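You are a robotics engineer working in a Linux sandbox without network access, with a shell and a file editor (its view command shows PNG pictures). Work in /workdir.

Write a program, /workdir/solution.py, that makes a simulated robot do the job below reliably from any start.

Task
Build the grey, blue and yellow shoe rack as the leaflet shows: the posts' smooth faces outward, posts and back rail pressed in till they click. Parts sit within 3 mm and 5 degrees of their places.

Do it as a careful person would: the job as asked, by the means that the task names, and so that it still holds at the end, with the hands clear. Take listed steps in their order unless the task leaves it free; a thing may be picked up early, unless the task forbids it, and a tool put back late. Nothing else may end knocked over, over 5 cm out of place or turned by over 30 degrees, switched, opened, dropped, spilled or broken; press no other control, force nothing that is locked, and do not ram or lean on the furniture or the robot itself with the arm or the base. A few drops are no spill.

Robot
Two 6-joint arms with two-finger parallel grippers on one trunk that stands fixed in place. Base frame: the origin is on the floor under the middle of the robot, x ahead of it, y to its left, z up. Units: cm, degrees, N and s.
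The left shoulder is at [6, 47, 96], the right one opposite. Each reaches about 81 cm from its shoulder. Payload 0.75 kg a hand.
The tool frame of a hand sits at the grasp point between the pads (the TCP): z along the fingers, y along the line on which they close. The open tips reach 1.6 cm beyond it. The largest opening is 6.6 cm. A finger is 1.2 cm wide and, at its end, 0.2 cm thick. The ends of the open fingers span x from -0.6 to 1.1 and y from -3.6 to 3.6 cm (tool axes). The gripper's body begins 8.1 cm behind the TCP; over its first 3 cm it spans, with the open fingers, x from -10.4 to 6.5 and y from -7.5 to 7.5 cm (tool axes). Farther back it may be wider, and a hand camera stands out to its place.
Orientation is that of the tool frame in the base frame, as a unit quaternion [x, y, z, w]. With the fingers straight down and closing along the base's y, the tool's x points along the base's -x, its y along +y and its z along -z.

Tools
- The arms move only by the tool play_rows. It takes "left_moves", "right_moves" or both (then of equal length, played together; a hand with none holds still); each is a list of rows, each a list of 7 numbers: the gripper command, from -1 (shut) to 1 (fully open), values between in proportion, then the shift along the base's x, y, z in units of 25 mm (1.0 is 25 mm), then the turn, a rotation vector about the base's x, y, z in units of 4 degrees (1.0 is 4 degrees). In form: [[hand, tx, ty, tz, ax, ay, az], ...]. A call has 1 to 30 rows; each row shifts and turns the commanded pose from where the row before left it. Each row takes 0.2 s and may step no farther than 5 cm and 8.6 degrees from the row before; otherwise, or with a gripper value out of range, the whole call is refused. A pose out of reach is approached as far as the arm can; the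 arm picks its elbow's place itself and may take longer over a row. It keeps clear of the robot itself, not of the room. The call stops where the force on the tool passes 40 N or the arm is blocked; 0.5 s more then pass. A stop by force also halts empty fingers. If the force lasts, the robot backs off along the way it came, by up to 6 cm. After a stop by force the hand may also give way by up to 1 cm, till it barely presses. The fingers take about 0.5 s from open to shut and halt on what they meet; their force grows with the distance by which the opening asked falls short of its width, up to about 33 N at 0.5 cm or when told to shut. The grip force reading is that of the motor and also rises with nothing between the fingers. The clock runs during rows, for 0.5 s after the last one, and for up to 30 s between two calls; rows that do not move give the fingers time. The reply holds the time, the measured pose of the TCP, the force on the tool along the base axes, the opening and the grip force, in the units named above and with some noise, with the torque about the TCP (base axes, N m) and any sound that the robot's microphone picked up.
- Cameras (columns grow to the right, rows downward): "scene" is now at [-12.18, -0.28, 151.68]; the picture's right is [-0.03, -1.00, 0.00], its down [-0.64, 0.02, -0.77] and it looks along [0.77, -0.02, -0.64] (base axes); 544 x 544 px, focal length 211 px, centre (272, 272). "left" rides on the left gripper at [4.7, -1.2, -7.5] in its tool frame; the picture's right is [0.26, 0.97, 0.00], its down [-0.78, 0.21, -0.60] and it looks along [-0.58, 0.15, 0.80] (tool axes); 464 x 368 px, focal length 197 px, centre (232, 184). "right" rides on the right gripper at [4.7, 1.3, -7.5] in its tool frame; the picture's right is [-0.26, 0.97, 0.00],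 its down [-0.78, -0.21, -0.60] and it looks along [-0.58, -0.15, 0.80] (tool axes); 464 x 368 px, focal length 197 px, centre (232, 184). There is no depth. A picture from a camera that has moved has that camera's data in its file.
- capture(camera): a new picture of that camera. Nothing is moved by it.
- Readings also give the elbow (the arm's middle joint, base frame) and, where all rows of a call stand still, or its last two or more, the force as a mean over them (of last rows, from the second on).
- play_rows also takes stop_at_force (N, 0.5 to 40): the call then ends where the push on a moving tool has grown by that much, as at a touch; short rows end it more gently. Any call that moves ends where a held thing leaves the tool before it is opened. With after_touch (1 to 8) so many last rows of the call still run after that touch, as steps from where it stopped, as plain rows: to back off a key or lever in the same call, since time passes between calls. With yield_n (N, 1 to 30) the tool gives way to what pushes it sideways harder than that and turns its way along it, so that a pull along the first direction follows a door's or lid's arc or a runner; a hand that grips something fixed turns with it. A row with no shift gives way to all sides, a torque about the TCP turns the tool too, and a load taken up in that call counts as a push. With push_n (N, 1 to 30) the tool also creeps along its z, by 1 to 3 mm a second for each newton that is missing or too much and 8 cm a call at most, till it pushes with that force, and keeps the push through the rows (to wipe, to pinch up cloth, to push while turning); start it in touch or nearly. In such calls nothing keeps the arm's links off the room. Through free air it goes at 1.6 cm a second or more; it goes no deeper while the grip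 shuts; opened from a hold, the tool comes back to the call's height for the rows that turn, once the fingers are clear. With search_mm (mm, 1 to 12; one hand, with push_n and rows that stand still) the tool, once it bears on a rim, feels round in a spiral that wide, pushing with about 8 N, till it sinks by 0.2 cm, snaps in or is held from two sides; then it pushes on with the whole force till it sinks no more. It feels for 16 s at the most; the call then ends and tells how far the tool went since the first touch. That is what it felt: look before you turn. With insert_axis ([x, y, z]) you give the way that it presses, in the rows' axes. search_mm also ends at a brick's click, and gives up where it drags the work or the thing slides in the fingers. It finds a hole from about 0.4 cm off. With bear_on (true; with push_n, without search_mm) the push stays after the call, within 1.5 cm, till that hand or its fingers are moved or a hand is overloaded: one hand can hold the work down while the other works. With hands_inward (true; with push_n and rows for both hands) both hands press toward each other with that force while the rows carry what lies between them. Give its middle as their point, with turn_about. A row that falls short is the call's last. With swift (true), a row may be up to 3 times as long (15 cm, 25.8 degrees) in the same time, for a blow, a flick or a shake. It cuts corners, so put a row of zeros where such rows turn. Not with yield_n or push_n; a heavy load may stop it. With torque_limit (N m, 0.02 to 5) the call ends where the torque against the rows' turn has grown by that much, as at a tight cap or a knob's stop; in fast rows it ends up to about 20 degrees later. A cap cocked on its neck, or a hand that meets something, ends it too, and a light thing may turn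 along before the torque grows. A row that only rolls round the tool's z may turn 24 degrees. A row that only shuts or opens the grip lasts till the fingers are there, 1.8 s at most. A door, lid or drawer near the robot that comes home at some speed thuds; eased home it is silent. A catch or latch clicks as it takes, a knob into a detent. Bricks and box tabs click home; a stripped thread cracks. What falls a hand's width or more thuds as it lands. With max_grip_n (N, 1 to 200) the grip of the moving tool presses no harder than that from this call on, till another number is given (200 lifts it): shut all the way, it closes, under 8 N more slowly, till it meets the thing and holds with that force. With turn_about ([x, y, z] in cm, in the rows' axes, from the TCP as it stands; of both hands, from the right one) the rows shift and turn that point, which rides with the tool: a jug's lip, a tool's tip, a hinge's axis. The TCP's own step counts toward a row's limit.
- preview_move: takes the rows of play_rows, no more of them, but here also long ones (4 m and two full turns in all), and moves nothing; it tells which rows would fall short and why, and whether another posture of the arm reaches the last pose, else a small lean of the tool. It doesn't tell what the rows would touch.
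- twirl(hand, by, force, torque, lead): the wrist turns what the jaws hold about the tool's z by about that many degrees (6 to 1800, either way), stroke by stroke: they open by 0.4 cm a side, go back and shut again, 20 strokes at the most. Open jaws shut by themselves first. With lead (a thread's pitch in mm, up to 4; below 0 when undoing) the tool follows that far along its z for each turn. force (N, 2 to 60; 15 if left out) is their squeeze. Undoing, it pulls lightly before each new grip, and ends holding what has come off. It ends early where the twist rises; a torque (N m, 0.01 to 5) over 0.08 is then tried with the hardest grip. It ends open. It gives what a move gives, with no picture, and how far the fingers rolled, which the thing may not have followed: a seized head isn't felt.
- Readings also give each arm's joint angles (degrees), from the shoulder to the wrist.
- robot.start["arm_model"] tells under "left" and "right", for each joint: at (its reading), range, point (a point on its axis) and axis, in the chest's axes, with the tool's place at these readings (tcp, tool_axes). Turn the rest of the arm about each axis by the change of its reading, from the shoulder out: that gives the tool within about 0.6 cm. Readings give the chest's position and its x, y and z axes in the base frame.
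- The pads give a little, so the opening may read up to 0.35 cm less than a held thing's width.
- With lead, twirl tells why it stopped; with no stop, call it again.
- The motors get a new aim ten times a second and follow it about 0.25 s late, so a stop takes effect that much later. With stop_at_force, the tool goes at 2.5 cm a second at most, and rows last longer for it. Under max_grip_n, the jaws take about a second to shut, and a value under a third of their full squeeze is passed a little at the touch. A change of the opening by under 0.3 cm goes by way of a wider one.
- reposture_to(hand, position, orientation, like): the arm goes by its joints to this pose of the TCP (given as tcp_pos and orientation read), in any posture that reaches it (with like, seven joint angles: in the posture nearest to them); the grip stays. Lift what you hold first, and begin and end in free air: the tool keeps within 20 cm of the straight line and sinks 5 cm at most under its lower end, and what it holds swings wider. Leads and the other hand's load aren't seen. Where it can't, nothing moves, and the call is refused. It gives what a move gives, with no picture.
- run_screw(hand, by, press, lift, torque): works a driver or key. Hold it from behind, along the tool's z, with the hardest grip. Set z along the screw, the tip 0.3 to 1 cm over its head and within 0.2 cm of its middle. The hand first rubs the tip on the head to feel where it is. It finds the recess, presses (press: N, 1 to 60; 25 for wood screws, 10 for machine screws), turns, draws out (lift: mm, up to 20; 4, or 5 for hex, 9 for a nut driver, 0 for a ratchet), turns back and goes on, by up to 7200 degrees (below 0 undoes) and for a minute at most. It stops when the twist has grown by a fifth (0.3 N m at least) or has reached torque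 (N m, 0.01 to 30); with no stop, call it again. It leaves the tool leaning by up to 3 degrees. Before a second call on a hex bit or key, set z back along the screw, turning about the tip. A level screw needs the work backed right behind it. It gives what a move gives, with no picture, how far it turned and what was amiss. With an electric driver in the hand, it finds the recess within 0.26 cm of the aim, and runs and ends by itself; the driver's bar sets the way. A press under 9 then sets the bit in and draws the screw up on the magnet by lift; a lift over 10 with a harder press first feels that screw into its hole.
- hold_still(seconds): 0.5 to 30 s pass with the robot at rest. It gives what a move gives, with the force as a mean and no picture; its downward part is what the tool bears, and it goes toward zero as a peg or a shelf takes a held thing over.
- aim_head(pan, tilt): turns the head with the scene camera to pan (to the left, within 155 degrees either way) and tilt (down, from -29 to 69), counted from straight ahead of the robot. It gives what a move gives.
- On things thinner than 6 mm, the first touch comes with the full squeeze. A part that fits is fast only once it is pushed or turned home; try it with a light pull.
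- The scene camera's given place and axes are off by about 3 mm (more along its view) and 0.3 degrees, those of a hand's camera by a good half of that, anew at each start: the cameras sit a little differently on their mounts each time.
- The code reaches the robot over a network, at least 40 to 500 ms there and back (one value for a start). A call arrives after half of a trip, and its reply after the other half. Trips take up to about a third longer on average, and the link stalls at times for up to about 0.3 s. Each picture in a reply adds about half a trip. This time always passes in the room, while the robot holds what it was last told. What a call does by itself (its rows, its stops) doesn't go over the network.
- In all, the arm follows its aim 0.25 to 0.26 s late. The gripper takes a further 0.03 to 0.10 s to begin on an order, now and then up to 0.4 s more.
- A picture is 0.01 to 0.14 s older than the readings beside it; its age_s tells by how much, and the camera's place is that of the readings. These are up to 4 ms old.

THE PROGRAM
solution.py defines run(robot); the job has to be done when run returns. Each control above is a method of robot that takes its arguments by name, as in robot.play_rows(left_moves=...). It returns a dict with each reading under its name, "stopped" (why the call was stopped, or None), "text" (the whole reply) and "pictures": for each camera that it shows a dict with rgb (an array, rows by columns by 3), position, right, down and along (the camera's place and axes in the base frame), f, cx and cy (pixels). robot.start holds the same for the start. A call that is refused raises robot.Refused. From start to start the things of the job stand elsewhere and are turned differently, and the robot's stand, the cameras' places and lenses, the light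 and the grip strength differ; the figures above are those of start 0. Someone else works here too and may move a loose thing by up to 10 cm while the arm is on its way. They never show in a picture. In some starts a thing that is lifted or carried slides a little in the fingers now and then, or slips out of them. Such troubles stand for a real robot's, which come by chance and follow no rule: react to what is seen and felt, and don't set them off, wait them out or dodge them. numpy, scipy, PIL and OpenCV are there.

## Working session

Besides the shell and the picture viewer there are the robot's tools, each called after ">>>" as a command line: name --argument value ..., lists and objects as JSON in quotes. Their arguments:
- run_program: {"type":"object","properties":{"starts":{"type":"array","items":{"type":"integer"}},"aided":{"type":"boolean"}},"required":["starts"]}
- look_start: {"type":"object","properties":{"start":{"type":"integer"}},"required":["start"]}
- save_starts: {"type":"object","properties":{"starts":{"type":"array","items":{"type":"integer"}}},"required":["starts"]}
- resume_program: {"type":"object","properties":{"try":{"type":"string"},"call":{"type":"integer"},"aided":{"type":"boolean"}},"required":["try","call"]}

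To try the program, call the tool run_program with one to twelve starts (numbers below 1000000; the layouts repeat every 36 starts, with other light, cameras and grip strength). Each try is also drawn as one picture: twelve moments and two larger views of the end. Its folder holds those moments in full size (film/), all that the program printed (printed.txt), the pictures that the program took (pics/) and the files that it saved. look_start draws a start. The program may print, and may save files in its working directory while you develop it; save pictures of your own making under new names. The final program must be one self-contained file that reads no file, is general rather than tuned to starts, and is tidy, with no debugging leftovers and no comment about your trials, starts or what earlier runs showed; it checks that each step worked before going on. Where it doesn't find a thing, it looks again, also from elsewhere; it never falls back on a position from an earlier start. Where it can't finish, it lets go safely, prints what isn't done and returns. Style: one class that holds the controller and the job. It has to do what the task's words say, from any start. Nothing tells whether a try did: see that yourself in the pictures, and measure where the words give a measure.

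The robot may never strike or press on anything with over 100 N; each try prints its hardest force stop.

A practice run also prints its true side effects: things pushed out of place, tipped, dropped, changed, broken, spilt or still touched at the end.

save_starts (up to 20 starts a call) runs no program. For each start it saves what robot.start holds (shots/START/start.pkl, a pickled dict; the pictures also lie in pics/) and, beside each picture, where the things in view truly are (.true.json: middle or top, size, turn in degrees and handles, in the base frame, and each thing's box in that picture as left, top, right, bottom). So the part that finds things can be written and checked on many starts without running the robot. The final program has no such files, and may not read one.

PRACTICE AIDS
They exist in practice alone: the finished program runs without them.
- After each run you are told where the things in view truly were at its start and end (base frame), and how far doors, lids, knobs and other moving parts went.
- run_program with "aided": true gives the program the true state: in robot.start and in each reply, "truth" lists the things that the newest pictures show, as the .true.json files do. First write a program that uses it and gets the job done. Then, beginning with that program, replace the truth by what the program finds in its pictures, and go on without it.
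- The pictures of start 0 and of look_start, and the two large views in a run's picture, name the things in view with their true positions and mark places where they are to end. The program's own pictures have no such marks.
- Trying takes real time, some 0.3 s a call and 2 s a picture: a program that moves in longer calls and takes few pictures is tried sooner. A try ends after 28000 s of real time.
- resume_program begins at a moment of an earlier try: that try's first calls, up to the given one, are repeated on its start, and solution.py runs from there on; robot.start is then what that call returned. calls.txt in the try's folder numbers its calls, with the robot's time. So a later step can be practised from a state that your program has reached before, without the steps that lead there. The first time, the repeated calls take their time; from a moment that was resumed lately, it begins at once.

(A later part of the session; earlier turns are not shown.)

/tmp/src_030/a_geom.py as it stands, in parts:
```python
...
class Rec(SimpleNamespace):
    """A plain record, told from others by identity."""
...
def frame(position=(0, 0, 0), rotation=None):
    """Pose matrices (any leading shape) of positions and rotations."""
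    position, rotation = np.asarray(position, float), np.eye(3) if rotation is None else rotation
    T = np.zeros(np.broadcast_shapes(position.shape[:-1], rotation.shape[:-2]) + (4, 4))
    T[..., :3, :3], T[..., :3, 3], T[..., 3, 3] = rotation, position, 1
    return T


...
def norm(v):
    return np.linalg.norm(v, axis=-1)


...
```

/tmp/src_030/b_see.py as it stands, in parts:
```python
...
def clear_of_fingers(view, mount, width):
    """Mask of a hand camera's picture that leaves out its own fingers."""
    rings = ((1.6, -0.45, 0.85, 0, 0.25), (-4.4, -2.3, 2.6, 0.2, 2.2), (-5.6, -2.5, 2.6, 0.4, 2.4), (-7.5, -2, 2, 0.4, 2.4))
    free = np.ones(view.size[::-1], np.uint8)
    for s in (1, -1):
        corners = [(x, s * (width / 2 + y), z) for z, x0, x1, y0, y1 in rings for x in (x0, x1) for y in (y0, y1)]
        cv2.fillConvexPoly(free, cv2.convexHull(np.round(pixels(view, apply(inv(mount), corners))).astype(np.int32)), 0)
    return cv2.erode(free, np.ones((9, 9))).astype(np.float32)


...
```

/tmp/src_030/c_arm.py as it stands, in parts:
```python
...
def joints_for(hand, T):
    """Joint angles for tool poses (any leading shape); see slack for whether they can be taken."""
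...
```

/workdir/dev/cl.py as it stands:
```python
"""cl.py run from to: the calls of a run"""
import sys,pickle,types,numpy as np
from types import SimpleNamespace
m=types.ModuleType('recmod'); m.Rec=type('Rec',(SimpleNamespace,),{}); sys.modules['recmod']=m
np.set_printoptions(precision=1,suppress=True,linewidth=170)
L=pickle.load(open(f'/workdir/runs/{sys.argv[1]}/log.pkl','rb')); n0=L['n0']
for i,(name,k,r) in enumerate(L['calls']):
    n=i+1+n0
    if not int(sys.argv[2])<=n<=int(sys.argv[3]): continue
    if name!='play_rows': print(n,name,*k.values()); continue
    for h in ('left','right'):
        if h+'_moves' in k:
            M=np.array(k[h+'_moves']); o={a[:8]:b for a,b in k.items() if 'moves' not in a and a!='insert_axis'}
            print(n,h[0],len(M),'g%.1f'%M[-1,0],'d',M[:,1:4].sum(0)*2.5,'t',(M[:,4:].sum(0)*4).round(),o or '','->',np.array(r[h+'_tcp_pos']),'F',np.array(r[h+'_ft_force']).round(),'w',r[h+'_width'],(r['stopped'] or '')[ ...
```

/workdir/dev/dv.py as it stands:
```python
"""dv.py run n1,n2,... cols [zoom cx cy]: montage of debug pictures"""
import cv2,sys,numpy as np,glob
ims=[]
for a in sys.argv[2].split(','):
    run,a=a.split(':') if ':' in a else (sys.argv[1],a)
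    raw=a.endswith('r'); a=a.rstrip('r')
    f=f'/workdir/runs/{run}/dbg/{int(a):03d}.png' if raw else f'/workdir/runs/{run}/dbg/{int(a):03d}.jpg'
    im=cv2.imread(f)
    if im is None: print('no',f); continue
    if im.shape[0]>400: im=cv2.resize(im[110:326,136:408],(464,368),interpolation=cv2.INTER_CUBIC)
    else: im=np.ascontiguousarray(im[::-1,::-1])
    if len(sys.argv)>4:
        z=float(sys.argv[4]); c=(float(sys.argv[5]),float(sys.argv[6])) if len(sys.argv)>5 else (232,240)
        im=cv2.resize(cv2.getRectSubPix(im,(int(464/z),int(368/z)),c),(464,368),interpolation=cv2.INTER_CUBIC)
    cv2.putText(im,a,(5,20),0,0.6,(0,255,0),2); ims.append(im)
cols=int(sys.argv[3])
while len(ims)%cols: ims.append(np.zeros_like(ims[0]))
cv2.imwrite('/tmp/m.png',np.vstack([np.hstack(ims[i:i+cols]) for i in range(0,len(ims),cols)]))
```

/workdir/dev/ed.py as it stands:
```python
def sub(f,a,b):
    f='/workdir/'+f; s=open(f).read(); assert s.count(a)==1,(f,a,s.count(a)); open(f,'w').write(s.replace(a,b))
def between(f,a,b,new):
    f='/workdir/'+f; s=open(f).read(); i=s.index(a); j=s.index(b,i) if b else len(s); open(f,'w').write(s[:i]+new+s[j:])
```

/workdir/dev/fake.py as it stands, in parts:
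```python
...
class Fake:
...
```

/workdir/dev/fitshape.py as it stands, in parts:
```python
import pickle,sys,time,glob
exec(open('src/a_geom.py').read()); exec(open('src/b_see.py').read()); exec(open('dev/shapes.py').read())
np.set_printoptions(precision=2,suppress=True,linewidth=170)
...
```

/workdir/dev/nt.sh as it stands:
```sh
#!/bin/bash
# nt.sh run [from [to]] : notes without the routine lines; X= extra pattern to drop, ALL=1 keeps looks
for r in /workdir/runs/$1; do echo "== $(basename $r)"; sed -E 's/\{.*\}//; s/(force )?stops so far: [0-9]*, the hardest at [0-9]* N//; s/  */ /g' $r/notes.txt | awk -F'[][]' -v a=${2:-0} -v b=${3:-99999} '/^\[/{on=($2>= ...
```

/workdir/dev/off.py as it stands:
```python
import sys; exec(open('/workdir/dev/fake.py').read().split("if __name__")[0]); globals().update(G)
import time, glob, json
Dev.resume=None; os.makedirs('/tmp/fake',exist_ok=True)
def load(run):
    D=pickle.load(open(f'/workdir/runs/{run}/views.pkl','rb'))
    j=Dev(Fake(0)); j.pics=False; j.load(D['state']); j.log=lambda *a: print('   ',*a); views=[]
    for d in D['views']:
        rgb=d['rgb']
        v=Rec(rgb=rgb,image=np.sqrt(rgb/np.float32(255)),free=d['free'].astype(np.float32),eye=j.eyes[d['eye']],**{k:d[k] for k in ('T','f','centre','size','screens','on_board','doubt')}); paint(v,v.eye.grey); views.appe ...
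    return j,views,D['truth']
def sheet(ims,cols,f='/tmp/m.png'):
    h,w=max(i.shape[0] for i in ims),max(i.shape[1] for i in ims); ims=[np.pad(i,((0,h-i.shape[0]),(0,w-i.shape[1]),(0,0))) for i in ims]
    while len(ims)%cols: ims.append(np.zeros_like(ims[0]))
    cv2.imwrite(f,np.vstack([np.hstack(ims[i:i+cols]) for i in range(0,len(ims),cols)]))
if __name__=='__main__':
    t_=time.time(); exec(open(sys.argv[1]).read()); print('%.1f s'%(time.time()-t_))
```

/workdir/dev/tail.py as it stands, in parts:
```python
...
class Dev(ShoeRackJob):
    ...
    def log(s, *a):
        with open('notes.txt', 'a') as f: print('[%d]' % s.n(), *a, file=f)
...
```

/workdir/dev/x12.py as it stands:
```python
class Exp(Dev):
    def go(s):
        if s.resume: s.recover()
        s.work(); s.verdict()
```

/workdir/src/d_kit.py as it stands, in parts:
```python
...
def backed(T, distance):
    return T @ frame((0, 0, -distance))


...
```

```bash
cd /workdir && python3 dev/st.py '03[06]_*' "True" | grep -E " u" | grep -v "036_start9" | cut -c7-215
```

```text
030_start12[110] (0.0, -0.2, -1.0) s-0.3,-0.1,0.1 s-0.8,-0.0,-0.1 s-0.8,-0.0,-0.1 u-1.3,0.1,0.2 | s-0.2,-0.1,0.0 s-0.7,-0.1,-0.1 s-0.8,-0.1,-0.1 u-1.1,-0.0,0.2 | s-0.0,0.1,0.1 s-0.5,0.1,-0.1 s-0.8,0.1,-0.1 u-1
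030_start2[185] (0.0, 0.0, -1.0) s-0.2,0.0,-0.4 s-0.6,-0.0,-0.4 s-0.8,-0.0,-0.5 u-1.3,-0.1,-0.3 | s-0.3,-0.2,-0.5 u-0.7,-0.1,-0.3 | s0.0,-0.2,-1.2 OK
030_start21[146] (0.0, 0.0, -1.0) s-0.3,0.1,-0.1 s-0.7,0.1,-0.2 s-0.8,0.1,-0.2 u-1.4,-0.0,-0.0 | s0.1,0.1,-0.3 s-0.3,0.2,-0.4 u-0.7,0.0,-0.1 | s-0.0,-0.2,-1.1 OK
030_start5[275] (0.0, 0.0, -1.0) s0.0,0.3,-0.2 s-0.4,0.2,-0.2 s-0.8,0.0,-0.5 u-1.3,-0.1,-1.5 OK
036_start21[291] (0.0, -0.2, -1.0) s-0.5,-0.2,-0.1 s-0.6,-0.1,-0.1 u-0.5,0.1,0.1 | s0.0,0.1,-1.1 OK
036_start26[189] (0.0, 0.0, -1.0) s-0.4,0.1,-0.1 s-0.7,-0.0,-0.2 s-0.8,-0.0,-0.2 u-1.0,-0.1,-0.1 |  | s0.0,0.0,-0.3 s-0.3,0.1,-0.3 s-0.6,0.1,-0.4 s-0.8,0.2,-0.4 OK
036_start7[112] (0.0, -0.2, -1.0) s-0.0,0.1,-0.1 s-0.5,0.1,-0.2 s-0.8,0.1,-0.3 u-1.2,-0.1,-1.4 u-1.3,-0.2,-1.4 |  | s-0.1,-0.1,-1.2 OK
030_start5[139] (0.3, -0.3, -0.9) s0.3,-0.5,-0.0 s-0.1,-0.3,-0.2 s-0.6,-0.2,-0.3 u-0.8,-0.3,-0.0 | s0.2,-0.2,-0.1 s-0.3,-0.1,-0.2 s-0.8,-0.0,-0.5 u-0.9,-0.2,-0.1 | s0.2,-0.5,-0.0 s-0.1,-0.3,-0.1 s-0.6,-0.1,-0.
036_start11[183] (0.0, 0.9, -0.5) s0.3,0.6,-0.1 s0.2,0.7,-0.1 s0.0,0.5,-0.1 s-0.3,0.4,-0.1 s-0.7,0.1,-0.2 | s0.3,0.7,-0.1 s0.2,0.7,-0.1 s0.1,0.6,-0.1 s-0.2,0.3,-0.1 s-0.7,0.0,-0.1 u-1.5,-0.6,-0.0 | s0.4,0.4,-0
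036_start2[340] (-0.7, 0.0, -0.7) s-0.6,-0.0,-0.9 u-1.0,-0.1,-1.4 u-1.4,-0.1,-1.4 FAIL
030_start5[506] (-0.7, 0.0, -0.7) s-0.7,0.1,-0.2 s-0.6,-0.2,-0.7 u-0.8,-0.2,-1.4 u-1.3,-0.1,-1.5 | s-0.8,-0.0,-0.2 s-0.8,-0.0,-0.2 u-0.7,0.0,-0.0 | s-0.6,0.1,-1.0 OK
036_start25[393] (-1.0, 0.0, 0.0) s-0.4,0.0,-1.3 u-0.8,0.1,-1.5 OK
030_start1[577] (-0.5, 0.0, -0.9) s0.1,-0.0,-0.5 u0.2,-0.3,-0.9 u0.1,-0.3,-0.9 | s-0.2,0.4,0.2 s-0.0,-0.2,-1.6 OK
030_start14[490] (0.5, 0.0, -0.9) s0.1,0.1,-1.0 u0.1,-0.1,-0.6 u0.3,-0.2,-0.8 | s0.0,-0.1,-1.0 u-0.1,-0.1,-0.8 u0.1,-0.3,-0.8 | s-0.1,0.2,-0.9 u-0.1,-0.1,-0.9 u0.1,-0.2,-0.8 | s-0.0,0.2,-0.8 u-0.1,-0.0,-0.6 u0
036_start21[504] (0.5, 0.0, -0.9) s-0.1,0.1,-0.6 u-0.1,-0.1,-1.0 u0.0,-0.2,-1.0 | s-0.1,-0.0,-0.6 u-0.2,-0.1,-1.6 OK
030_start2[475] (0.0, -0.6, -0.8) s0.8,0.1,-1.2 u0.5,-0.1,-8.2 | s0.1,-0.1,0.5 s0.0,0.1,0.5 s-0.1,0.7,-0.1 s-0.4,0.2,-0.5 OK
036_start19[514] (0.0, 0.6, -0.8) s0.1,0.1,-0.6 u-0.2,0.3,-0.4 | s0.3,0.1,-1.6 OK
036_start29[423] (0.0, -0.6, -0.8) s-0.2,-0.3,-0.3 s-0.2,-0.2,-0.3 s-0.1,0.1,-0.3 s-0.5,0.4,-0.4 s-0.6,0.5,-0.4 u-1.3,0.8,-0.3 | s0.2,-0.4,-1.1 OK
030_start0[260] (0.0, 0.3, -1.0) s-0.1,0.3,-1.6 u-1.0,0.4,-1.5 u-0.9,0.4,-1.6 | s-0.0,0.4,0.2 s-0.2,0.4,0.1 s-0.5,-0.4,-0.8 OK
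030_start7[240] (0.0, 0.0, -1.0) s-0.1,0.3,-0.3 u-0.3,0.2,-0.0 | s0.1,0.4,-0.2 s0.1,0.3,-0.2 s-0.1,0.1,-0.3 OK
030_start9[241] (0.0, -0.5, -0.9) s-0.1,-0.3,-0.2 s-0.1,-0.2,-0.2 s0.0,-0.1,-0.2 s-0.4,0.3,-0.2 s-0.4,0.5,-0.2 u-1.1,0.9,-0.2 | s-0.1,-0.5,-1.2 OK
030_start1[248] (0.0, 0.3, -0.9) s-0.5,0.5,-0.1 s-0.5,0.4,-0.1 s-0.5,-0.0,-0.2 s-0.6,-0.5,-0.3 u-0.7,-0.8,-0.1 | s-0.0,0.3,-0.2 s-0.1,0.3,-0.2 s-0.2,0.0,-0.2 s-0.6,-0.7,-1.2 OK
030_start7[481] (0.0, 0.3, -0.9) s0.1,0.3,-0.3 u-0.4,0.5,-0.2 | s0.2,0.2,-0.3 u-0.2,0.4,-0.2 | s0.2,0.1,-0.3 s0.1,0.1,-0.3 s-0.1,-0.2,-0.6 OK
036_start12[504] (0.0, 0.7, -0.7) s0.1,0.5,0.1 s-0.2,0.3,-0.1 s-0.3,-0.3,-0.3 u-0.6,-0.2,0.1 | s0.1,0.3,-0.0 s0.0,0.0,-0.1 s-0.3,-0.2,-1.1 u-0.6,-0.1,-1.3 OK
036_start5[443] (0.0, 0.7, -0.7) s-0.2,0.3,-1.2 u-0.3,0.5,-1.2 OK
```

```bash
cd /workdir && python3 dev/dv.py 036_start7 152,164,169,172,181,185 3
```

```text
(no output)
```

View /tmp/m.png

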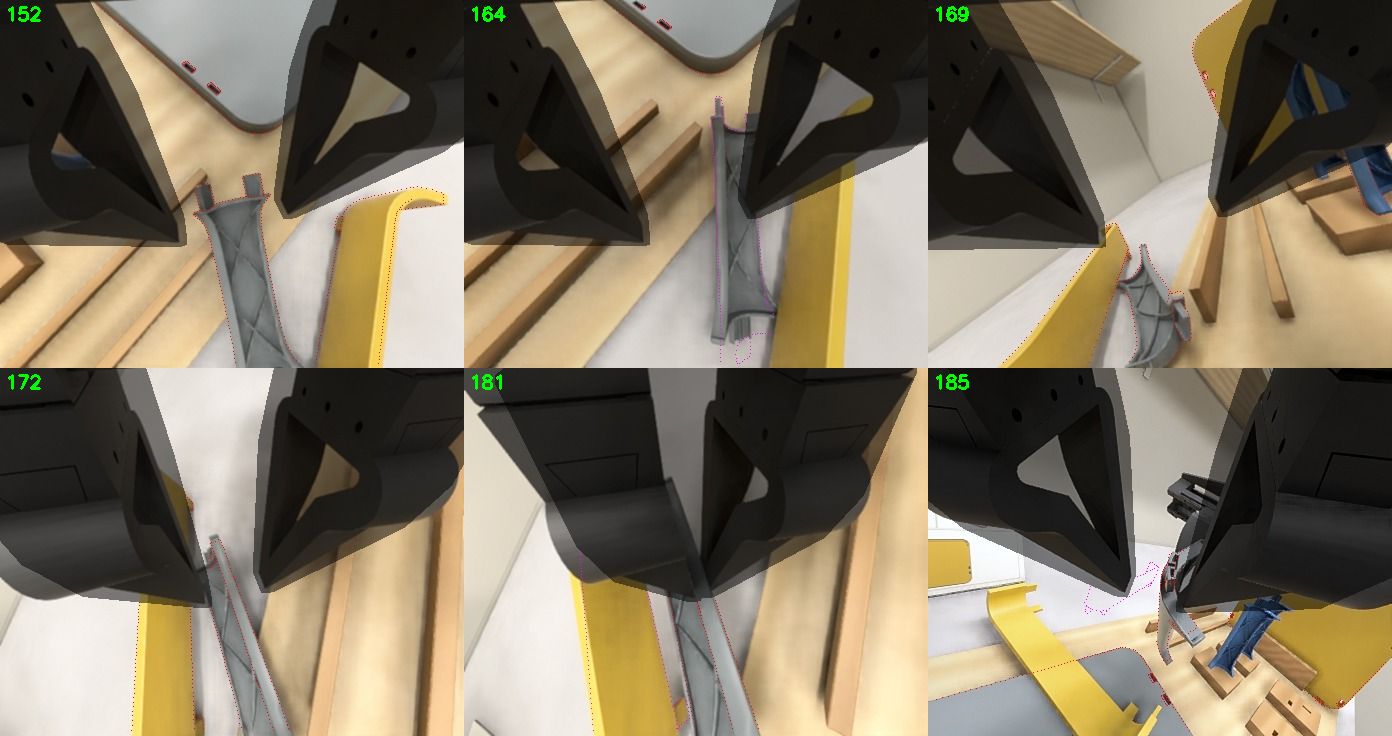

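```bash
cd /workdir && ALL=1 W=175 dev/nt.sh 036_start2 58 76;  ALL=1 W=175 dev/nt.sh 036_start2 118 128; ALL=1 W=175 dev/nt.sh 036_start2 352 364;  ALL=1 W=175 dev/nt.sh 036_start5 255 292; ALL=1 W=175 dev/nt.sh 036_start12 298 312; python3 dev/dv.py 036_start2 69,71,123,125,359,361,036_start5:272,036_start5:288,036_start12:308 3
```

```text
== 036_start2
[62] look right grey shelf n262 s0.87 d[-0.8, 0.1, 0.0, -0.0, -0.0, -0.0]
[62] dragged [-5.52 0.95 0.02] [ 0.01 -0. 0.05]
[62] shove [-0.67 -0.26 0.08] -59.94367126482293 
[68] look left grey shelf n40 s0.60 d[-0.3, -0.0, -0.1, 0.2, 0.1, -0.3]
[69] look right grey shelf n109 s0.44 d[-0.0, 0.1, 0.0, 0.1, -0.0, 0.1]
[70] look right grey shelf n115 s0.38 d[0.3, -0.2, -0.0, 0.0, -0.0, 2.7]
[71] look right grey shelf n115 s0.34 d[0.1, -0.2, -0.0, 0.0, 0.0, 3.0]
[71] TROUBLE the grey shelf has been moved
[71] MARK recover
[74] base 0.75
[74] orient 0.77/0.27 0.44/0.15 0.99/0.98 0.43/0.20
[74] MARK base
[74] shove [-0.64 -0.32 -0.01] 74.94319426085609 
== 036_start2
[122] look scene grey shelf n91 s0.98 d[0.8, 0.5, -0.0, -0.0, 0.0, -4.0]
[123] look left grey shelf n139 s0.37 d[-0.1, -0.1, -0.0, 0.0, 0.0, -0.0]
[124] look left grey shelf n140 s0.38 d[-0.1, -0.0, -0.0, 0.0, 0.0, 0.0]
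[125] look left grey shelf n140 s0.38 d[-0.1, -0.0, -0.0, 0.0, 0.0, 0.0]
[125] TROUBLE the grey shelf has been moved
[125] MARK recover
[128] base 1.00
[128] orient 0.99/0.98 0.49/0.36 0.80/0.36 0.43/0.28
[128] MARK base
[128] drag right grey shelf [0.4 2.16 0. ] [ 0.17 0.19 -0.97]
== 036_start2
[353] upright [-1.04 -0.08 -1.37]
[355] upright [-1.41 -0.15 -1.41]
[357] look left blue shelf n205 s0.91 d[0.1, -0.0, -0.0, 0.0, 0.0, -0.0] blue corner post 1 n159 s0.68 d[0.1, 0.0, -0.0, -1.3, 2.5, -1.2]
[359] look left blue shelf n255 s0.35 d[-0.1, -0.0, -0.1, 0.1, 0.2, -0.1] blue corner post 1 n146 s0.40 d[0.0, -0.0, -0.0, -0.1, -0.1, -0.0]
[360] look left blue shelf n248 s0.51 d[-0.4, -0.6, -0.0, 0.0, 0.0, 0.3] blue corner post 1 n148 s0.39 d[0.0, -0.0, -0.0, 0.0, -0.1, 0.0]
[361] look left blue shelf n246 s0.52 d[-0.4, -0.6, -0.0, 0.0, 0.0, 0.3] blue corner post 1 n145 s0.39 d[0.0, -0.0, -0.0, 0.1, -0.1, -0.1]
[361] TROUBLE the grey shelf has been moved
[361] MARK recover
[364] base 0.99
[364] MARK mount blue corner post 1
[364] MARK press blue corner post 1
== 036_start5
[255] play right heard: snap
[258] look left grey shelf n159 s0.76 (159 0.91) (53 0.76) d[-1.2, -0.1, 0.0, 0.0, -0.1, -5.0]
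[258] MARK lay blue shelf
[262] look left blue shelf n189 s0.91 d[0.0, 0.0, -0.0, -0.0, -0.0, -0.2]
[262] take left blue shelf [ 1.5 -11.4 -0.8] [0. 1. 0.] 1.7 at [ 43. 44. 100.] [ 0. 0. -1.]
[265] width 1.69
[267] look left blue shelf n158 s0.98 d[0.0, -0.1, -0.1, -0.3, -0.0, -0.2]
[272] bearings grey corner post 2
[272] look right blue shelf n202 s0.83 d[0.1, 0.2, -0.0, -0.1, -0.0, -0.0]
[272] TRUTH grey shelf known None off [-1.2 -1.9 -0. ] tilt 0
[272] TRUTH grey corner post 1 known None off [-0.5 -2.7 0. ] tilt 0
[272] TRUTH grey corner post 2 known None off [-2. -2.7 0. ] tilt 0
[272] TRUTH grey side post 1 known None off [-2.1 -1.5 0. ] tilt 0
[272] TRUTH grey side post 2 known None off [-0.5 -1.5 0. ] tilt 0
[272] take right blue shelf [-10.9 1.5 -0.8] [ 0.9 -0.4 0. ] 1.7 at [38. -2. 98.] [-0. 1. 0.1]
[279] width 1.64
[286] look left grey shelf n39 s0.23 (148 0.24) (39 0.53) d[0.8, -0.9, 0.0, 0.0, -0.1, -2.0] blue shelf n280 s0.92 d[0.2, -0.3, 0.3, 0.2, -0.2, 0.6]
[287] look left grey shelf n38 s0.15 (151 0.31) (46 0.65) d[0.2, -1.2, -0.0, -0.0, -0.0, -4.0] blue shelf n281 s0.93 d[0.0, -0.0, 0.0, -0.0, 0.0, 0.1]
[288] look left grey shelf n24 s0.53 (134 0.28) (44 0.52) d[-1.4, -1.4, 0.0, 0.0, -0.0, -6.3] blue shelf n280 s0.93 d[0.0, -0.0, 0.0, -0.0, 0.0, 0.0]
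[288] TROUBLE the grey shelf has been moved
[288] MARK recover
[291] base 0.61
[291] MARK lay blue shelf
== 036_start12
[300] look left grey shelf n8 s0.77 (35 0.55) (52 0.83) d[-0.4, 0.0, 0.0, 0.0, -0.0, -0.2] blue shelf n369 s0.90 d[0.2, -0.1, 0.1, 0.3, 0.5, -1.0]
[300] spiral [0. 0. 0.] [1.55 1.6 1.47 1.52] [0.28 0.36]
[306] look left grey shelf n0 s0.00 (87 0.45) d[-0.1, 0.0, 0.0, 0.0, 0.0, -0.1] blue shelf n297 s0.89 d[0.0, 0.1, 0.1, 0.3, -0.5, -0.2]
[307] look left grey shelf n0 s0.00 (89 0.45) d[-0.1, 0.1, -0.0, -0.0, -0.0, 1.0] blue shelf n299 s0.89 d[0.0, 0.0, 0.0, 0.0, -0.0, -0.0]
[308] look left grey shelf n0 s0.00 (90 0.47) d[-0.2, 0.0, -0.0, -0.0, -0.0, 0.7] blue shelf n300 s0.89 d[0.0, 0.0, 0.0, 0.0, -0.0, -0.0]
[308] TROUBLE the grey shelf has been moved
[308] MARK recover
[311] base 0.67
[311] MARK lay blue shelf
```

View /tmp/m.png

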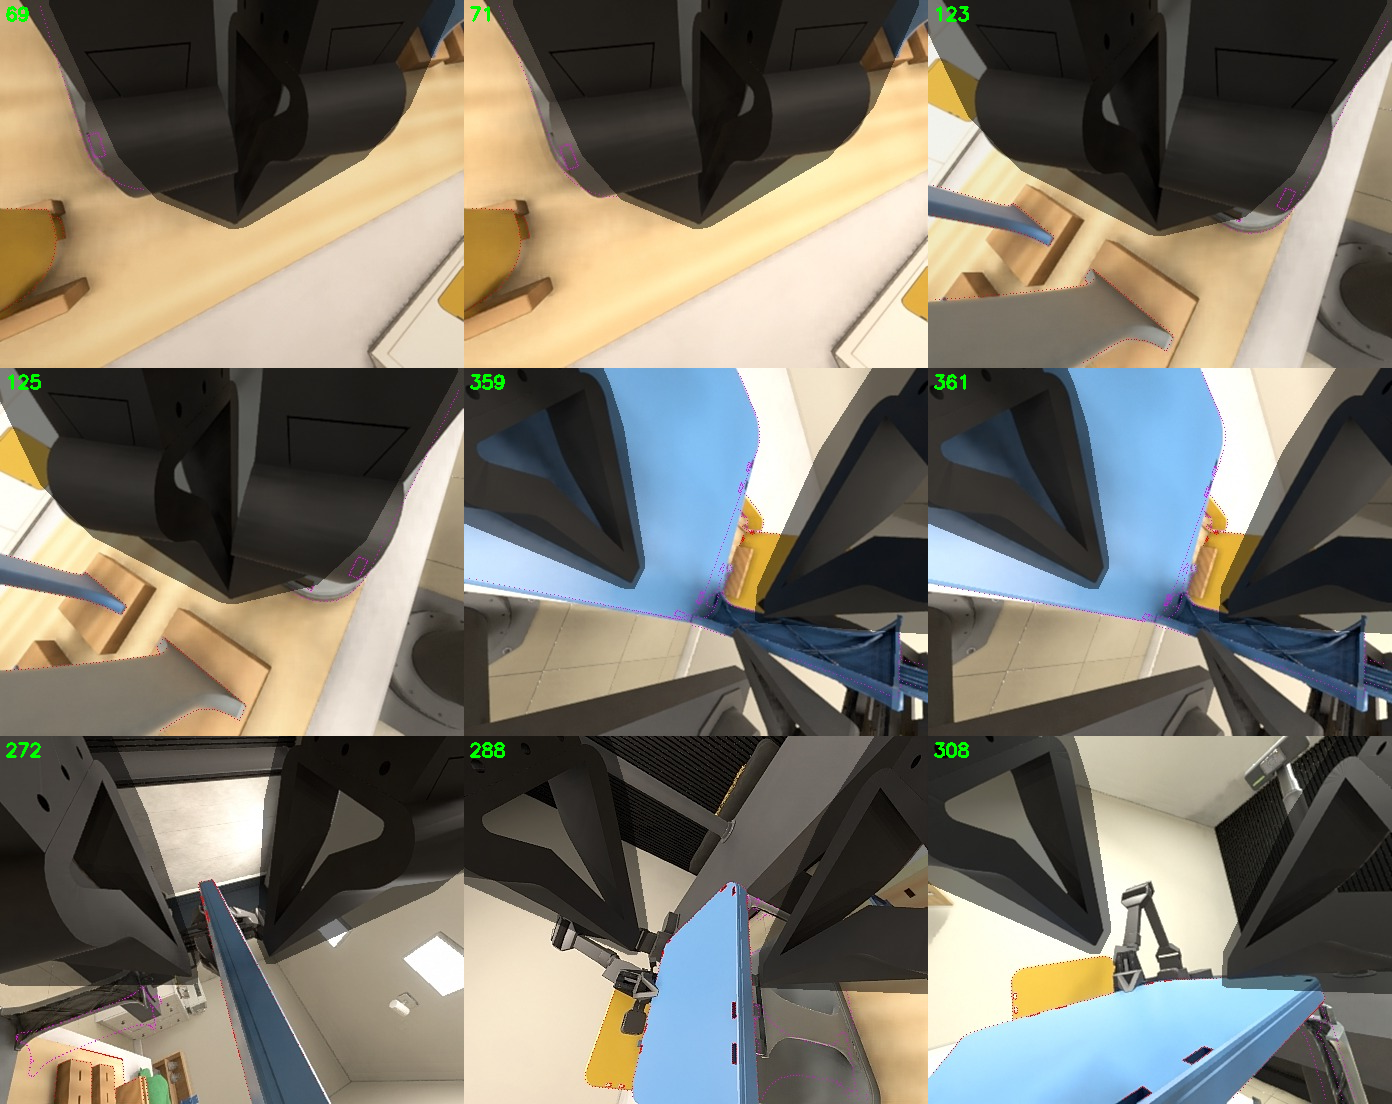

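```bash
cd /workdir && cat dev/tr.py; python3 dev/tr.py 036_start5 "grey rack shelf" 0.3 | cut -c1-100; python3 dev/cl.py 036_start5 250 272; python3 - <<'E'
exec(open('/workdir/dev/off.py').read().split("if __name__=='__main__':\n    t_")[0])
ims=[]
for run,n in (('036_start2',69),('036_start2',123),('036_start9',181),('036_start7',172),('036_start7',164),('036_start5',272)):
    L=pickle.load(open(f'/workdir/runs/{run}/log.pkl','rb')); s=[x for x in L['seen'] if x['n']<=n][-1]
    im=cv2.imread(f"/workdir/runs/{run}/dbg/{s['n']:03d}.png"); im=(255*(im/255.)**.45).astype(np.uint8)
    v=Rec(f=L['calls'][s['n']-1][2]['pictures'][s['cam']]['f'],centre=np.array([231.5,183.5]),size=np.array([464,368]))
    m=clear_of_fingers(v,s['mount'],s['arms'][s['cam']][2]); e=cv2.morphologyEx(m,cv2.MORPH_GRADIENT,np.ones((2,2)))>0; im[e]=(0,0,255); ims.append(im[::-1,::-1]); print(s['cam'],s['arms'][s['cam']][2])
cv2.imwrite('/tmp/m.png',np.vstack([np.hstack(ims[:3]),np.hstack(ims[3:])]))
E
```

```text
"""tr.py run name [tol]: the true places of things over time"""
import sys,pickle,types,numpy as np
from types import SimpleNamespace
m=types.ModuleType('recmod'); m.Rec=type('Rec',(SimpleNamespace,),{}); sys.modules['recmod']=m
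tol=float(sys.argv[3]) if len(sys.argv)>3 else .5
for run in sys.argv[1].split(','):
    L=pickle.load(open(f'/workdir/runs/{run}/log.pkl','rb')); seen=[]; out=[]
    for i,(name,k,r) in enumerate(L['calls']):
        n=i+1+L['n0']
        if len(sys.argv)>4 and not int(sys.argv[4])<=n<=int(sys.argv[5]): continue
        for t in r.get('truth') or []:
            if sys.argv[2] in t['name'] and 'centre' in t:
                v=np.r_[t['centre'],t['yaw']/5,t['tilt']/5]
                if all(np.linalg.norm(v-u)>tol for u in seen): seen.append(v); out.append('%d:%s y%d t%d'%(n,t['centre'],t['yaw'],t['tilt']))
    print(run,'; '.join(out))
036_start5 1:[45.5, 4.9, 75.7] y-85 t0; 39:[42.9, 3.5, 75.7] y-85 t0; 54:[41.9, 3.9, 75.7] y-24 t0; 
250 capture left
251 capture left
252 r 6 g-1.0 d [-1.2  0.5 -0.4] t [  2. -10.   3.]  -> [47.5 -8.2 91.7] F [ 7.  9. -2.] w 0.67  
253 r 5 g-1.0 d [ 0.1 -0.1 -1.6] t [-1.  1. -1.]  -> [47.5 -8.2 91.5] F [-0. -3.  2.] w 0.67  
254 r 7 g-1.0 d [ 0.9 -0.1  0.2] t [ 0.  0. -1.] {'push_n': 3} -> [48.  -7.9 90.2] F [-4. -5.  7.] w 0.67  
255 r 21 g-1.0 d [-2.4 -1.8  0.4] t [11. -9.  1.] {'push_n': 3} -> [46.5 -9.9 89.5] F [5. 6. 6.] w 0.67  snap
256 r 2 g-0.1 d [0. 0. 0.] t [0. 0. 0.]  -> [ 46.2 -10.1  89.1] F [1. 1. 1.] w 2.9  
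257 r 6 g-0.1 d [-3.7 -0.2  2.5] t [-0.  0. -0.]  -> [ 42.3 -10.4  90.5] F [ 3.  5. -4.] w 2.9  
258 capture left
259 r 21 g-0.1 d [-16.3 -30.2  25.3] t [17. 52. -5.]  -> [ 26.1 -40.1 116.8] F [-0.  1. -1.] w 2.9  
260 l 2 g0.2 d [0. 0. 0.] t [0. 0. 0.]  -> [46.   3.1 92.8] F [-4.  3. -0.] w 3.85  
261 l 23 g0.2 d [-2.8 40.6 12.1] t [ 22.  36. 103.]  -> [ 43.4  43.1 105.2] F [ 6. -1.  2.] w 3.85  
262 capture left
263 l 4 g0.2 d [-0.4  0.4 -1.8] t [-3. -0.  0.]  -> [ 42.9  43.5 103.4] F [ 8. -1.  2.] w 3.85  
264 l 5 g0.2 d [ 0.2 -0.  -4.9] t [0. 1. 1.] {'stop_at_': 15} -> [43.  43.5 99.3] F [ 1. -1.  3.] w 3.85  
265 l 2 g-1.0 d [0. 0. 0.] t [0. 0. 0.]  -> [43.  43.5 99.3] F [2. 0. 5.] w 1.69  
266 l 9 g-1.0 d [0.1 0.  7.7] t [-0. -2.  0.]  -> [ 43.   43.7 105.7] F [ 0. -0. -6.] w 1.69  
267 capture left
268 l 30 g-1.0 d [ -6.6 -20.5   6.2] t [ 130.  -24. -149.]  -> [ 36.8  23.2 112.3] F [ 4. -6.  0.] w 1.69  
269 l 16 g-1.0 d [ -7.4 -10.8 -11.8] t [ 60. -23. -48.]  -> [ 29.4  12.6 100.9] F [ 1. -1.  1.] w 1.69  
270 r 2 g0.2 d [0. 0. 0.] t [0. 0. 0.]  -> [ 26.1 -40.2 116.9] F [ 2. -1.  0.] w 3.9  
271 r 30 g0.2 d [ 11.6  34.  -19.2] t [ 21. 157. -92.]  -> [37.6 -6.5 97.5] F [-5. -4.  3.] w 3.9  
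272 capture right
right 0.01
left 0.0
left 6.62
right 3.15
right 5.76
right 3.9
```

View /tmp/m.png

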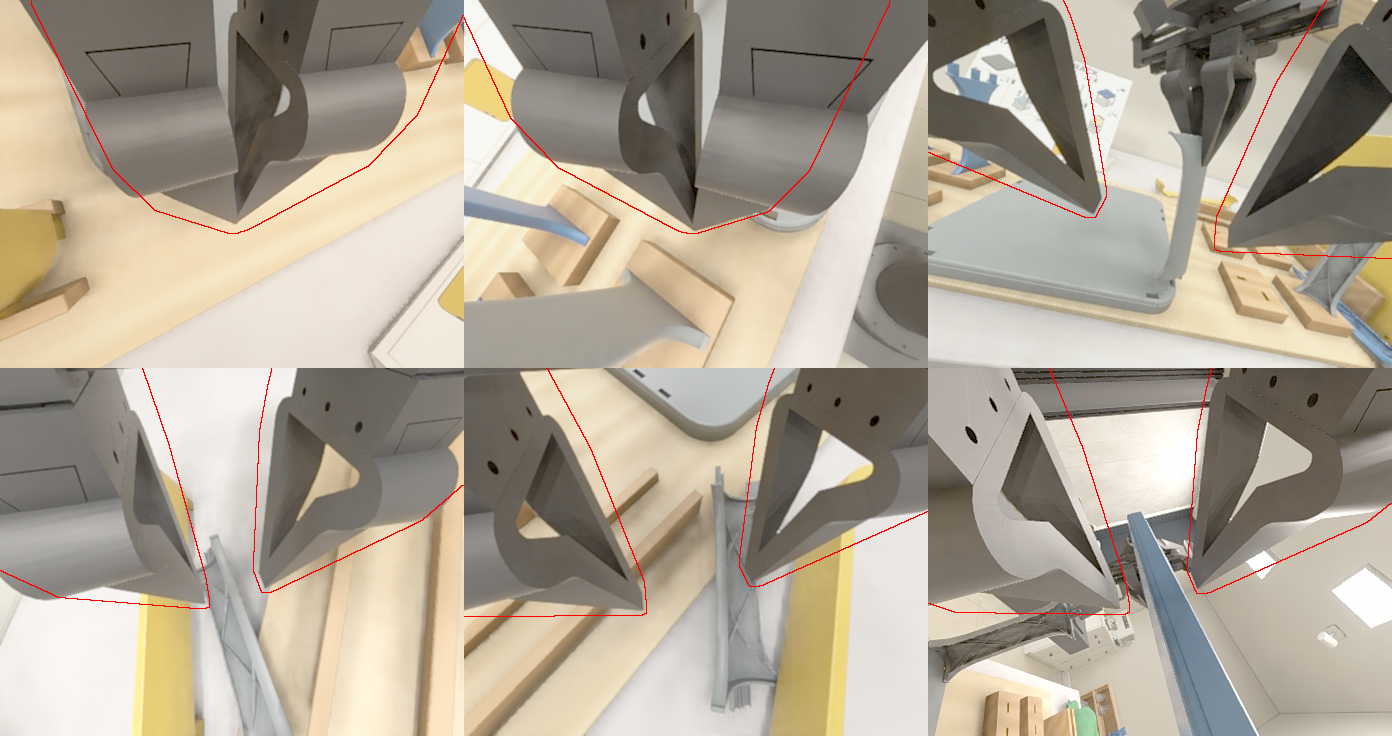

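```bash
cd /workdir && python3 dev/tr.py 036_start5,036_start9,036_start11,036_start25,036_start32 "grey rack shelf" 0.5 100 900; python3 - <<'E'
exec(open('/workdir/dev/ed.py').read())
sub('src/b_see.py',"rings = ((1.6, -0.45, 0.85, 0, 0.25), (-4.4, -2.3, 2.6, 0.2, 2.2), (-5.6, -2.5, 2.6, 0.4, 2.4), (-7.5, -2, 2, 0.4, 2.4))",
"rings = ((1.6, -0.45, 0.85, 0, 0.25), (-3.6, -2.0, 2.3, 0.2, 2.3), (-4.6, -2.3, 2.6, 0.2, 2.8), (-5.6, -2.5, 2.6, 0.4, 2.8),\n             (-7.5, -2, 2.3, 0.4, 2.8))")
E
dev/mk.sh dev/x12.py; python3 - <<'E'
exec(open('/workdir/dev/off.py').read().split("if __name__=='__main__':\n    t_")[0])
ims=[]
for run,n in (('036_start2',69),('036_start2',123),('036_start9',181),('036_start7',172),('036_start7',181),('036_start5',272)):
    L=pickle.load(open(f'/workdir/runs/{run}/log.pkl','rb')); s=[x for x in L['seen'] if x['n']<=n][-1]
    im=cv2.imread(f"/workdir/runs/{run}/dbg/{s['n']:03d}.png"); im=(255*(im/255.)**.45).astype(np.uint8)
    v=Rec(f=L['calls'][s['n']-1][2]['pictures'][s['cam']]['f'],centre=np.array([231.5,183.5]),size=np.array([464,368]))
    j=Dev(Fake(0)); j.load(L['states'][max(k for k in L['states'] if k<400)])
    m=clear_of_fingers(v,j.eyes[s['cam']].T,s['arms'][s['cam']][2]); e=cv2.morphologyEx(m,cv2.MORPH_GRADIENT,np.ones((2,2)))>0; im[e]=(0,0,255); ims.append(im[::-1,::-1])
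cv2.imwrite('/tmp/m.png',np.vstack([np.hstack(ims[:3]),np.hstack(ims[3:])]))
E
```

```text
036_start5 100:[42.1, 1.4, 75.7] y88 t0; 124:[42.7, 2.2, 76.1] y88 t1; 188:[43.4, 1.8, 75.7] y89 t0; 255:[44.0, 2.2, 75.8] y90 t0; 257:[41.9, 1.6, 75.7] y85 t0; 259:[40.7, -0.4, 75.7] y89 t0; 349:[41.0, -0.2, 75.7] y87 t0; 505:[41.2, 0.3, 75.7] y86 t0
036_start9 100:[39.6, -6.0, 75.7] y177 t0; 110:[42.1, -4.8, 75.7] y177 t0; 127:[43.0, -5.5, 75.7] y114 t0; 128:[43.1, -5.7, 75.7] y109 t0; 144:[42.9, -5.3, 75.7] y89 t0; 153:[43.4, -3.0, 75.7] y89 t0; 181:[43.6, -2.5, 75.9] y89 t1; 209:[43.9, -3.0, 75.8] y89 t0; 240:[43.7, -3.8, 75.8] y89 t0; 280:[44.2, -3.6, 75.7] y91 t0; 281:[44.7, -3.3, 75.7] y91 t0; 393:[45.2, -3.4, 75.7] y91 t0; 465:[46.0, -4.2, 75.7] y91 t0; 478:[46.3, -4.7, 75.7] y92 t0; 483:[46.9, -5.0, 75.7] y91 t0; 487:[46.5, -3.7, 75.7] y90 t0; 528:[47.0, -4.2, 75.7] y90 t0; 541:[47.4, -4.6, 75.7] y90 t0; 552:[47.9, -5.3, 75.7] y91 t0; 562:[48.3, -5.8, 75.7] y91 t0
036_start11 100:[46.5, 10.0, 75.7] y133 t0; 104:[45.8, 9.9, 75.7] y98 t0; 114:[47.2, 7.4, 75.7] y99 t0; 154:[48.2, 7.0, 75.8] y100 t0; 226:[48.4, 7.4, 75.7] y98 t0; 227:[48.6, 8.0, 75.7] y97 t0; 302:[47.6, 8.2, 75.7] y98 t0; 482:[48.2, 8.9, 75.7] y98 t0; 526:[48.7, 8.5, 75.7] y98 t0
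036_start25 100:[45.0, -6.3, 75.7] y93 t0; 111:[48.6, -3.2, 75.7] y93 t0; 136:[49.4, -2.3, 76.1] y94 t1; 138:[49.5, -2.5, 75.7] y95 t0; 223:[50.2, -3.1, 75.9] y95 t0; 253:[49.9, -3.8, 75.7] y95 t0; 290:[50.7, -3.1, 75.7] y96 t0; 366:[51.3, -2.5, 75.7] y96 t0; 411:[51.8, -3.0, 75.7] y96 t0; 477:[51.8, -2.5, 75.7] y97 t0
036_start32 100:[50.9, -0.2, 75.7] y94 t0; 122:[51.5, -0.1, 75.7] y96 t0; 123:[52.1, -0.4, 76.1] y97 t1; 179:[51.2, -0.3, 75.7] y98 t0; 180:[51.3, -1.0, 75.7] y97 t0; 324:[51.3, 0.3, 75.7] y98 t0
```

View /tmp/m.png

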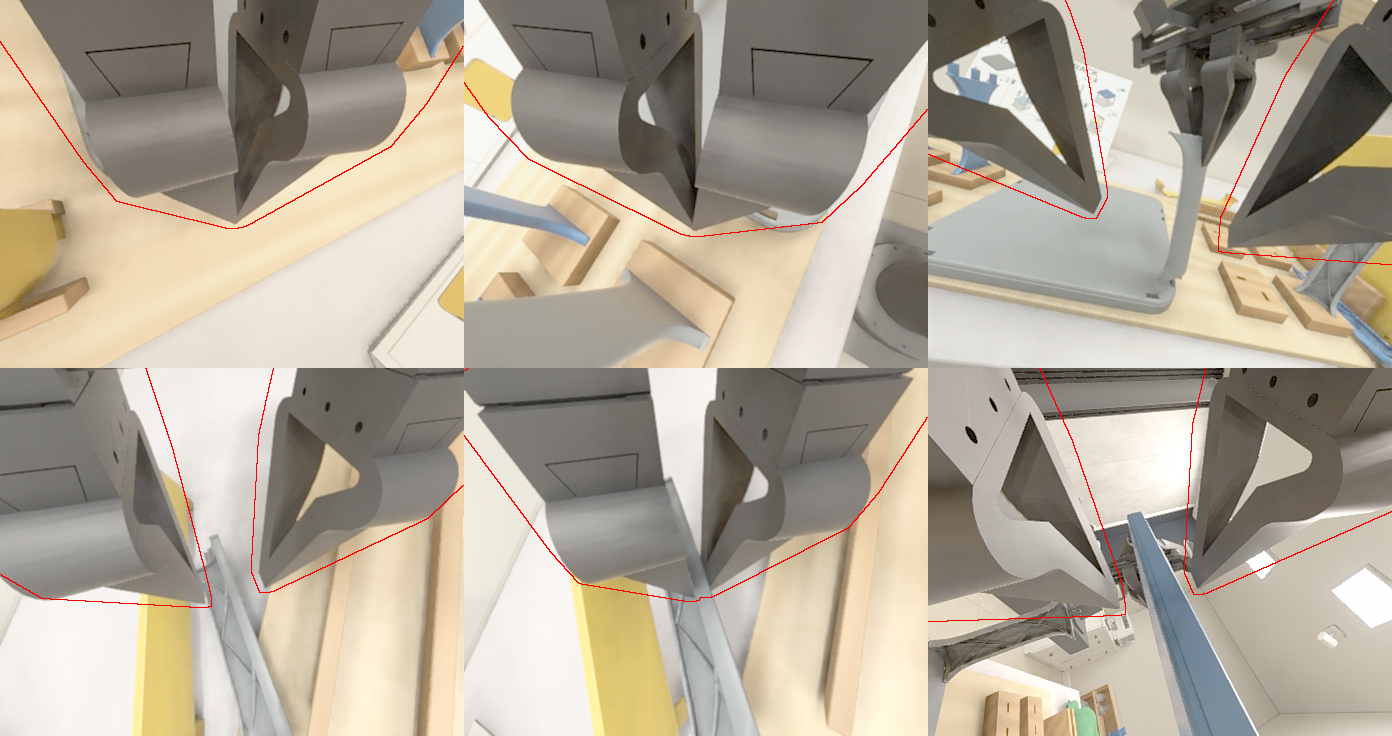

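```bash
cd /workdir && cat > dev/rt.py <<'E'
"""rt.py RUNGLOB: how the retreat after a click deviates, and how far the rack moves"""
import sys,pickle,types,glob,numpy as np
from types import SimpleNamespace
m=types.ModuleType('recmod'); m.Rec=type('Rec',(SimpleNamespace,),{}); sys.modules['recmod']=m
exec(open('/workdir/src/a_geom.py').read()); exec(open('/workdir/src/c_arm.py').read())
np.set_printoptions(precision=1,suppress=True,linewidth=170)
rows=[]
def pose(r,h): return frame(r[h+'_tcp_pos'],Rotation.from_quat(r[h+'_orientation']).as_matrix())
def rack(C,i):
    while i>0:
        for t in C[i][2].get('truth') or []:
            if t['name']=='grey rack shelf': return np.array(t['centre'][:2])
        i-=1
for f in sorted(glob.glob(f'/workdir/runs/{sys.argv[1]}/log.pkl')):
    L=pickle.load(open(f,'rb')); C=L['calls']
    for i,(name,k,r) in enumerate(C[:-6]):
        if 'snap' in (r.get('heard') or '') and 'push_n' in k:
            h='left' if 'left_moves' in k else 'right'
            A,B,D=(pose(C[i+d][2],h) for d in (0,1,2)); want=-4.5*B[:3,2]; dev=D[:3,3]-B[:3,3]-want
            qd=joints_for(h,D)-joints_for(h,backed(B,4.5)) if 0 else joints_for(h,D)-joints_for(h,B@frame((0,0,-4.5)))
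            mv=norm(rack(C,i+2)-rack(C,i)),norm(rack(C,i+5)-rack(C,i+2))
            rows.append(np.r_[B[:3,3]-A[:3,3],dev,qd,mv])
            if max(mv)>.45: print(f.split('/')[-2],i+1,h[0],'way',B[:3,2],'open',B[:3,3]-A[:3,3],'dev',dev,'q',qd,'rack',np.array(mv))
rows=np.array(rows); np.set_printoptions(precision=2); print(len(rows)); print(rows.mean(0)); print(rows.std(0))
E
python3 dev/rt.py '036_*'
```

```text
036_start29 520 r way [ 0.6  0.1 -0.8] open [0.  0.1 0. ] dev [-0.6  0.3 -2.3] q [0.6 1.7 1.  0.6 0.2 0.1] rack [0.6 0. ]
036_start5 255 r way [ 0.8  0.  -0.6] open [-0.3 -0.2 -0.5] dev [-0.1 -0.3 -1. ] q [ 0.   1.   0.2  0.3  0.3 -0.2] rack [2.2 2.3]
102
[-0.07 -0.02 -0.22 -0.09 -0.03 -1.04  0.04  0.97  0.16  0.16  0.13  0.02  0.05  0.02]
[0.11 0.12 0.29 0.32 0.26 0.55 0.34 0.65 0.72 0.52 0.4  0.4  0.23 0.23]
```

```bash
cd /workdir && python3 - <<'E'
import sys,pickle,types,glob,numpy as np
from types import SimpleNamespace
m=types.ModuleType('recmod'); m.Rec=type('Rec',(SimpleNamespace,),{}); sys.modules['recmod']=m
for f in sorted(glob.glob('/workdir/runs/036_*/log.pkl')):
    L=pickle.load(open(f,'rb')); out=[]
    for s in L['seen']:
        if len(s['sights'])>1 and any(x['support']>.6 and x['count']>40 for x in s['sights']):
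            out+=['%d %s n%d %.2f'%(s['n'],''.join(w[0] for w in x['name'].split()),x['count'],x['support']) for x in s['sights'] if x['count']>50 and x['support']<.3 and x['name'] not in('board','grey shelf')]
    print(f.split('/')[-2],'; '.join(out)[:260])
E
```

```text
036_start11 592 bcp1 n53 0.26; 592 gcp2 n51 0.26
036_start12 258 bsp2 n84 0.00
036_start19 
036_start2 
036_start21 
036_start25 
036_start26 
036_start29 109 bcp2 n133 0.15; 319 bcp2 n112 0.23
036_start32 
036_start5 
036_start7 185 yr n79 0.00; 227 yr n72 0.10; 236 yr n73 0.08; 267 yr n112 0.00; 275 yr n108 0.00; 293 yr n75 0.00; 337 yr n82 0.04; 466 yr n89 0.00; 475 yr n107 0.10; 485 yr n51 0.00
036_start9 435 yr n80 0.21; 502 yr n69 0.06; 510 yr n72 0.06; 512 yr n74 0.06; 521 yr n76 0.05; 523 yr n76 0.04; 533 yr n76 0.19
```

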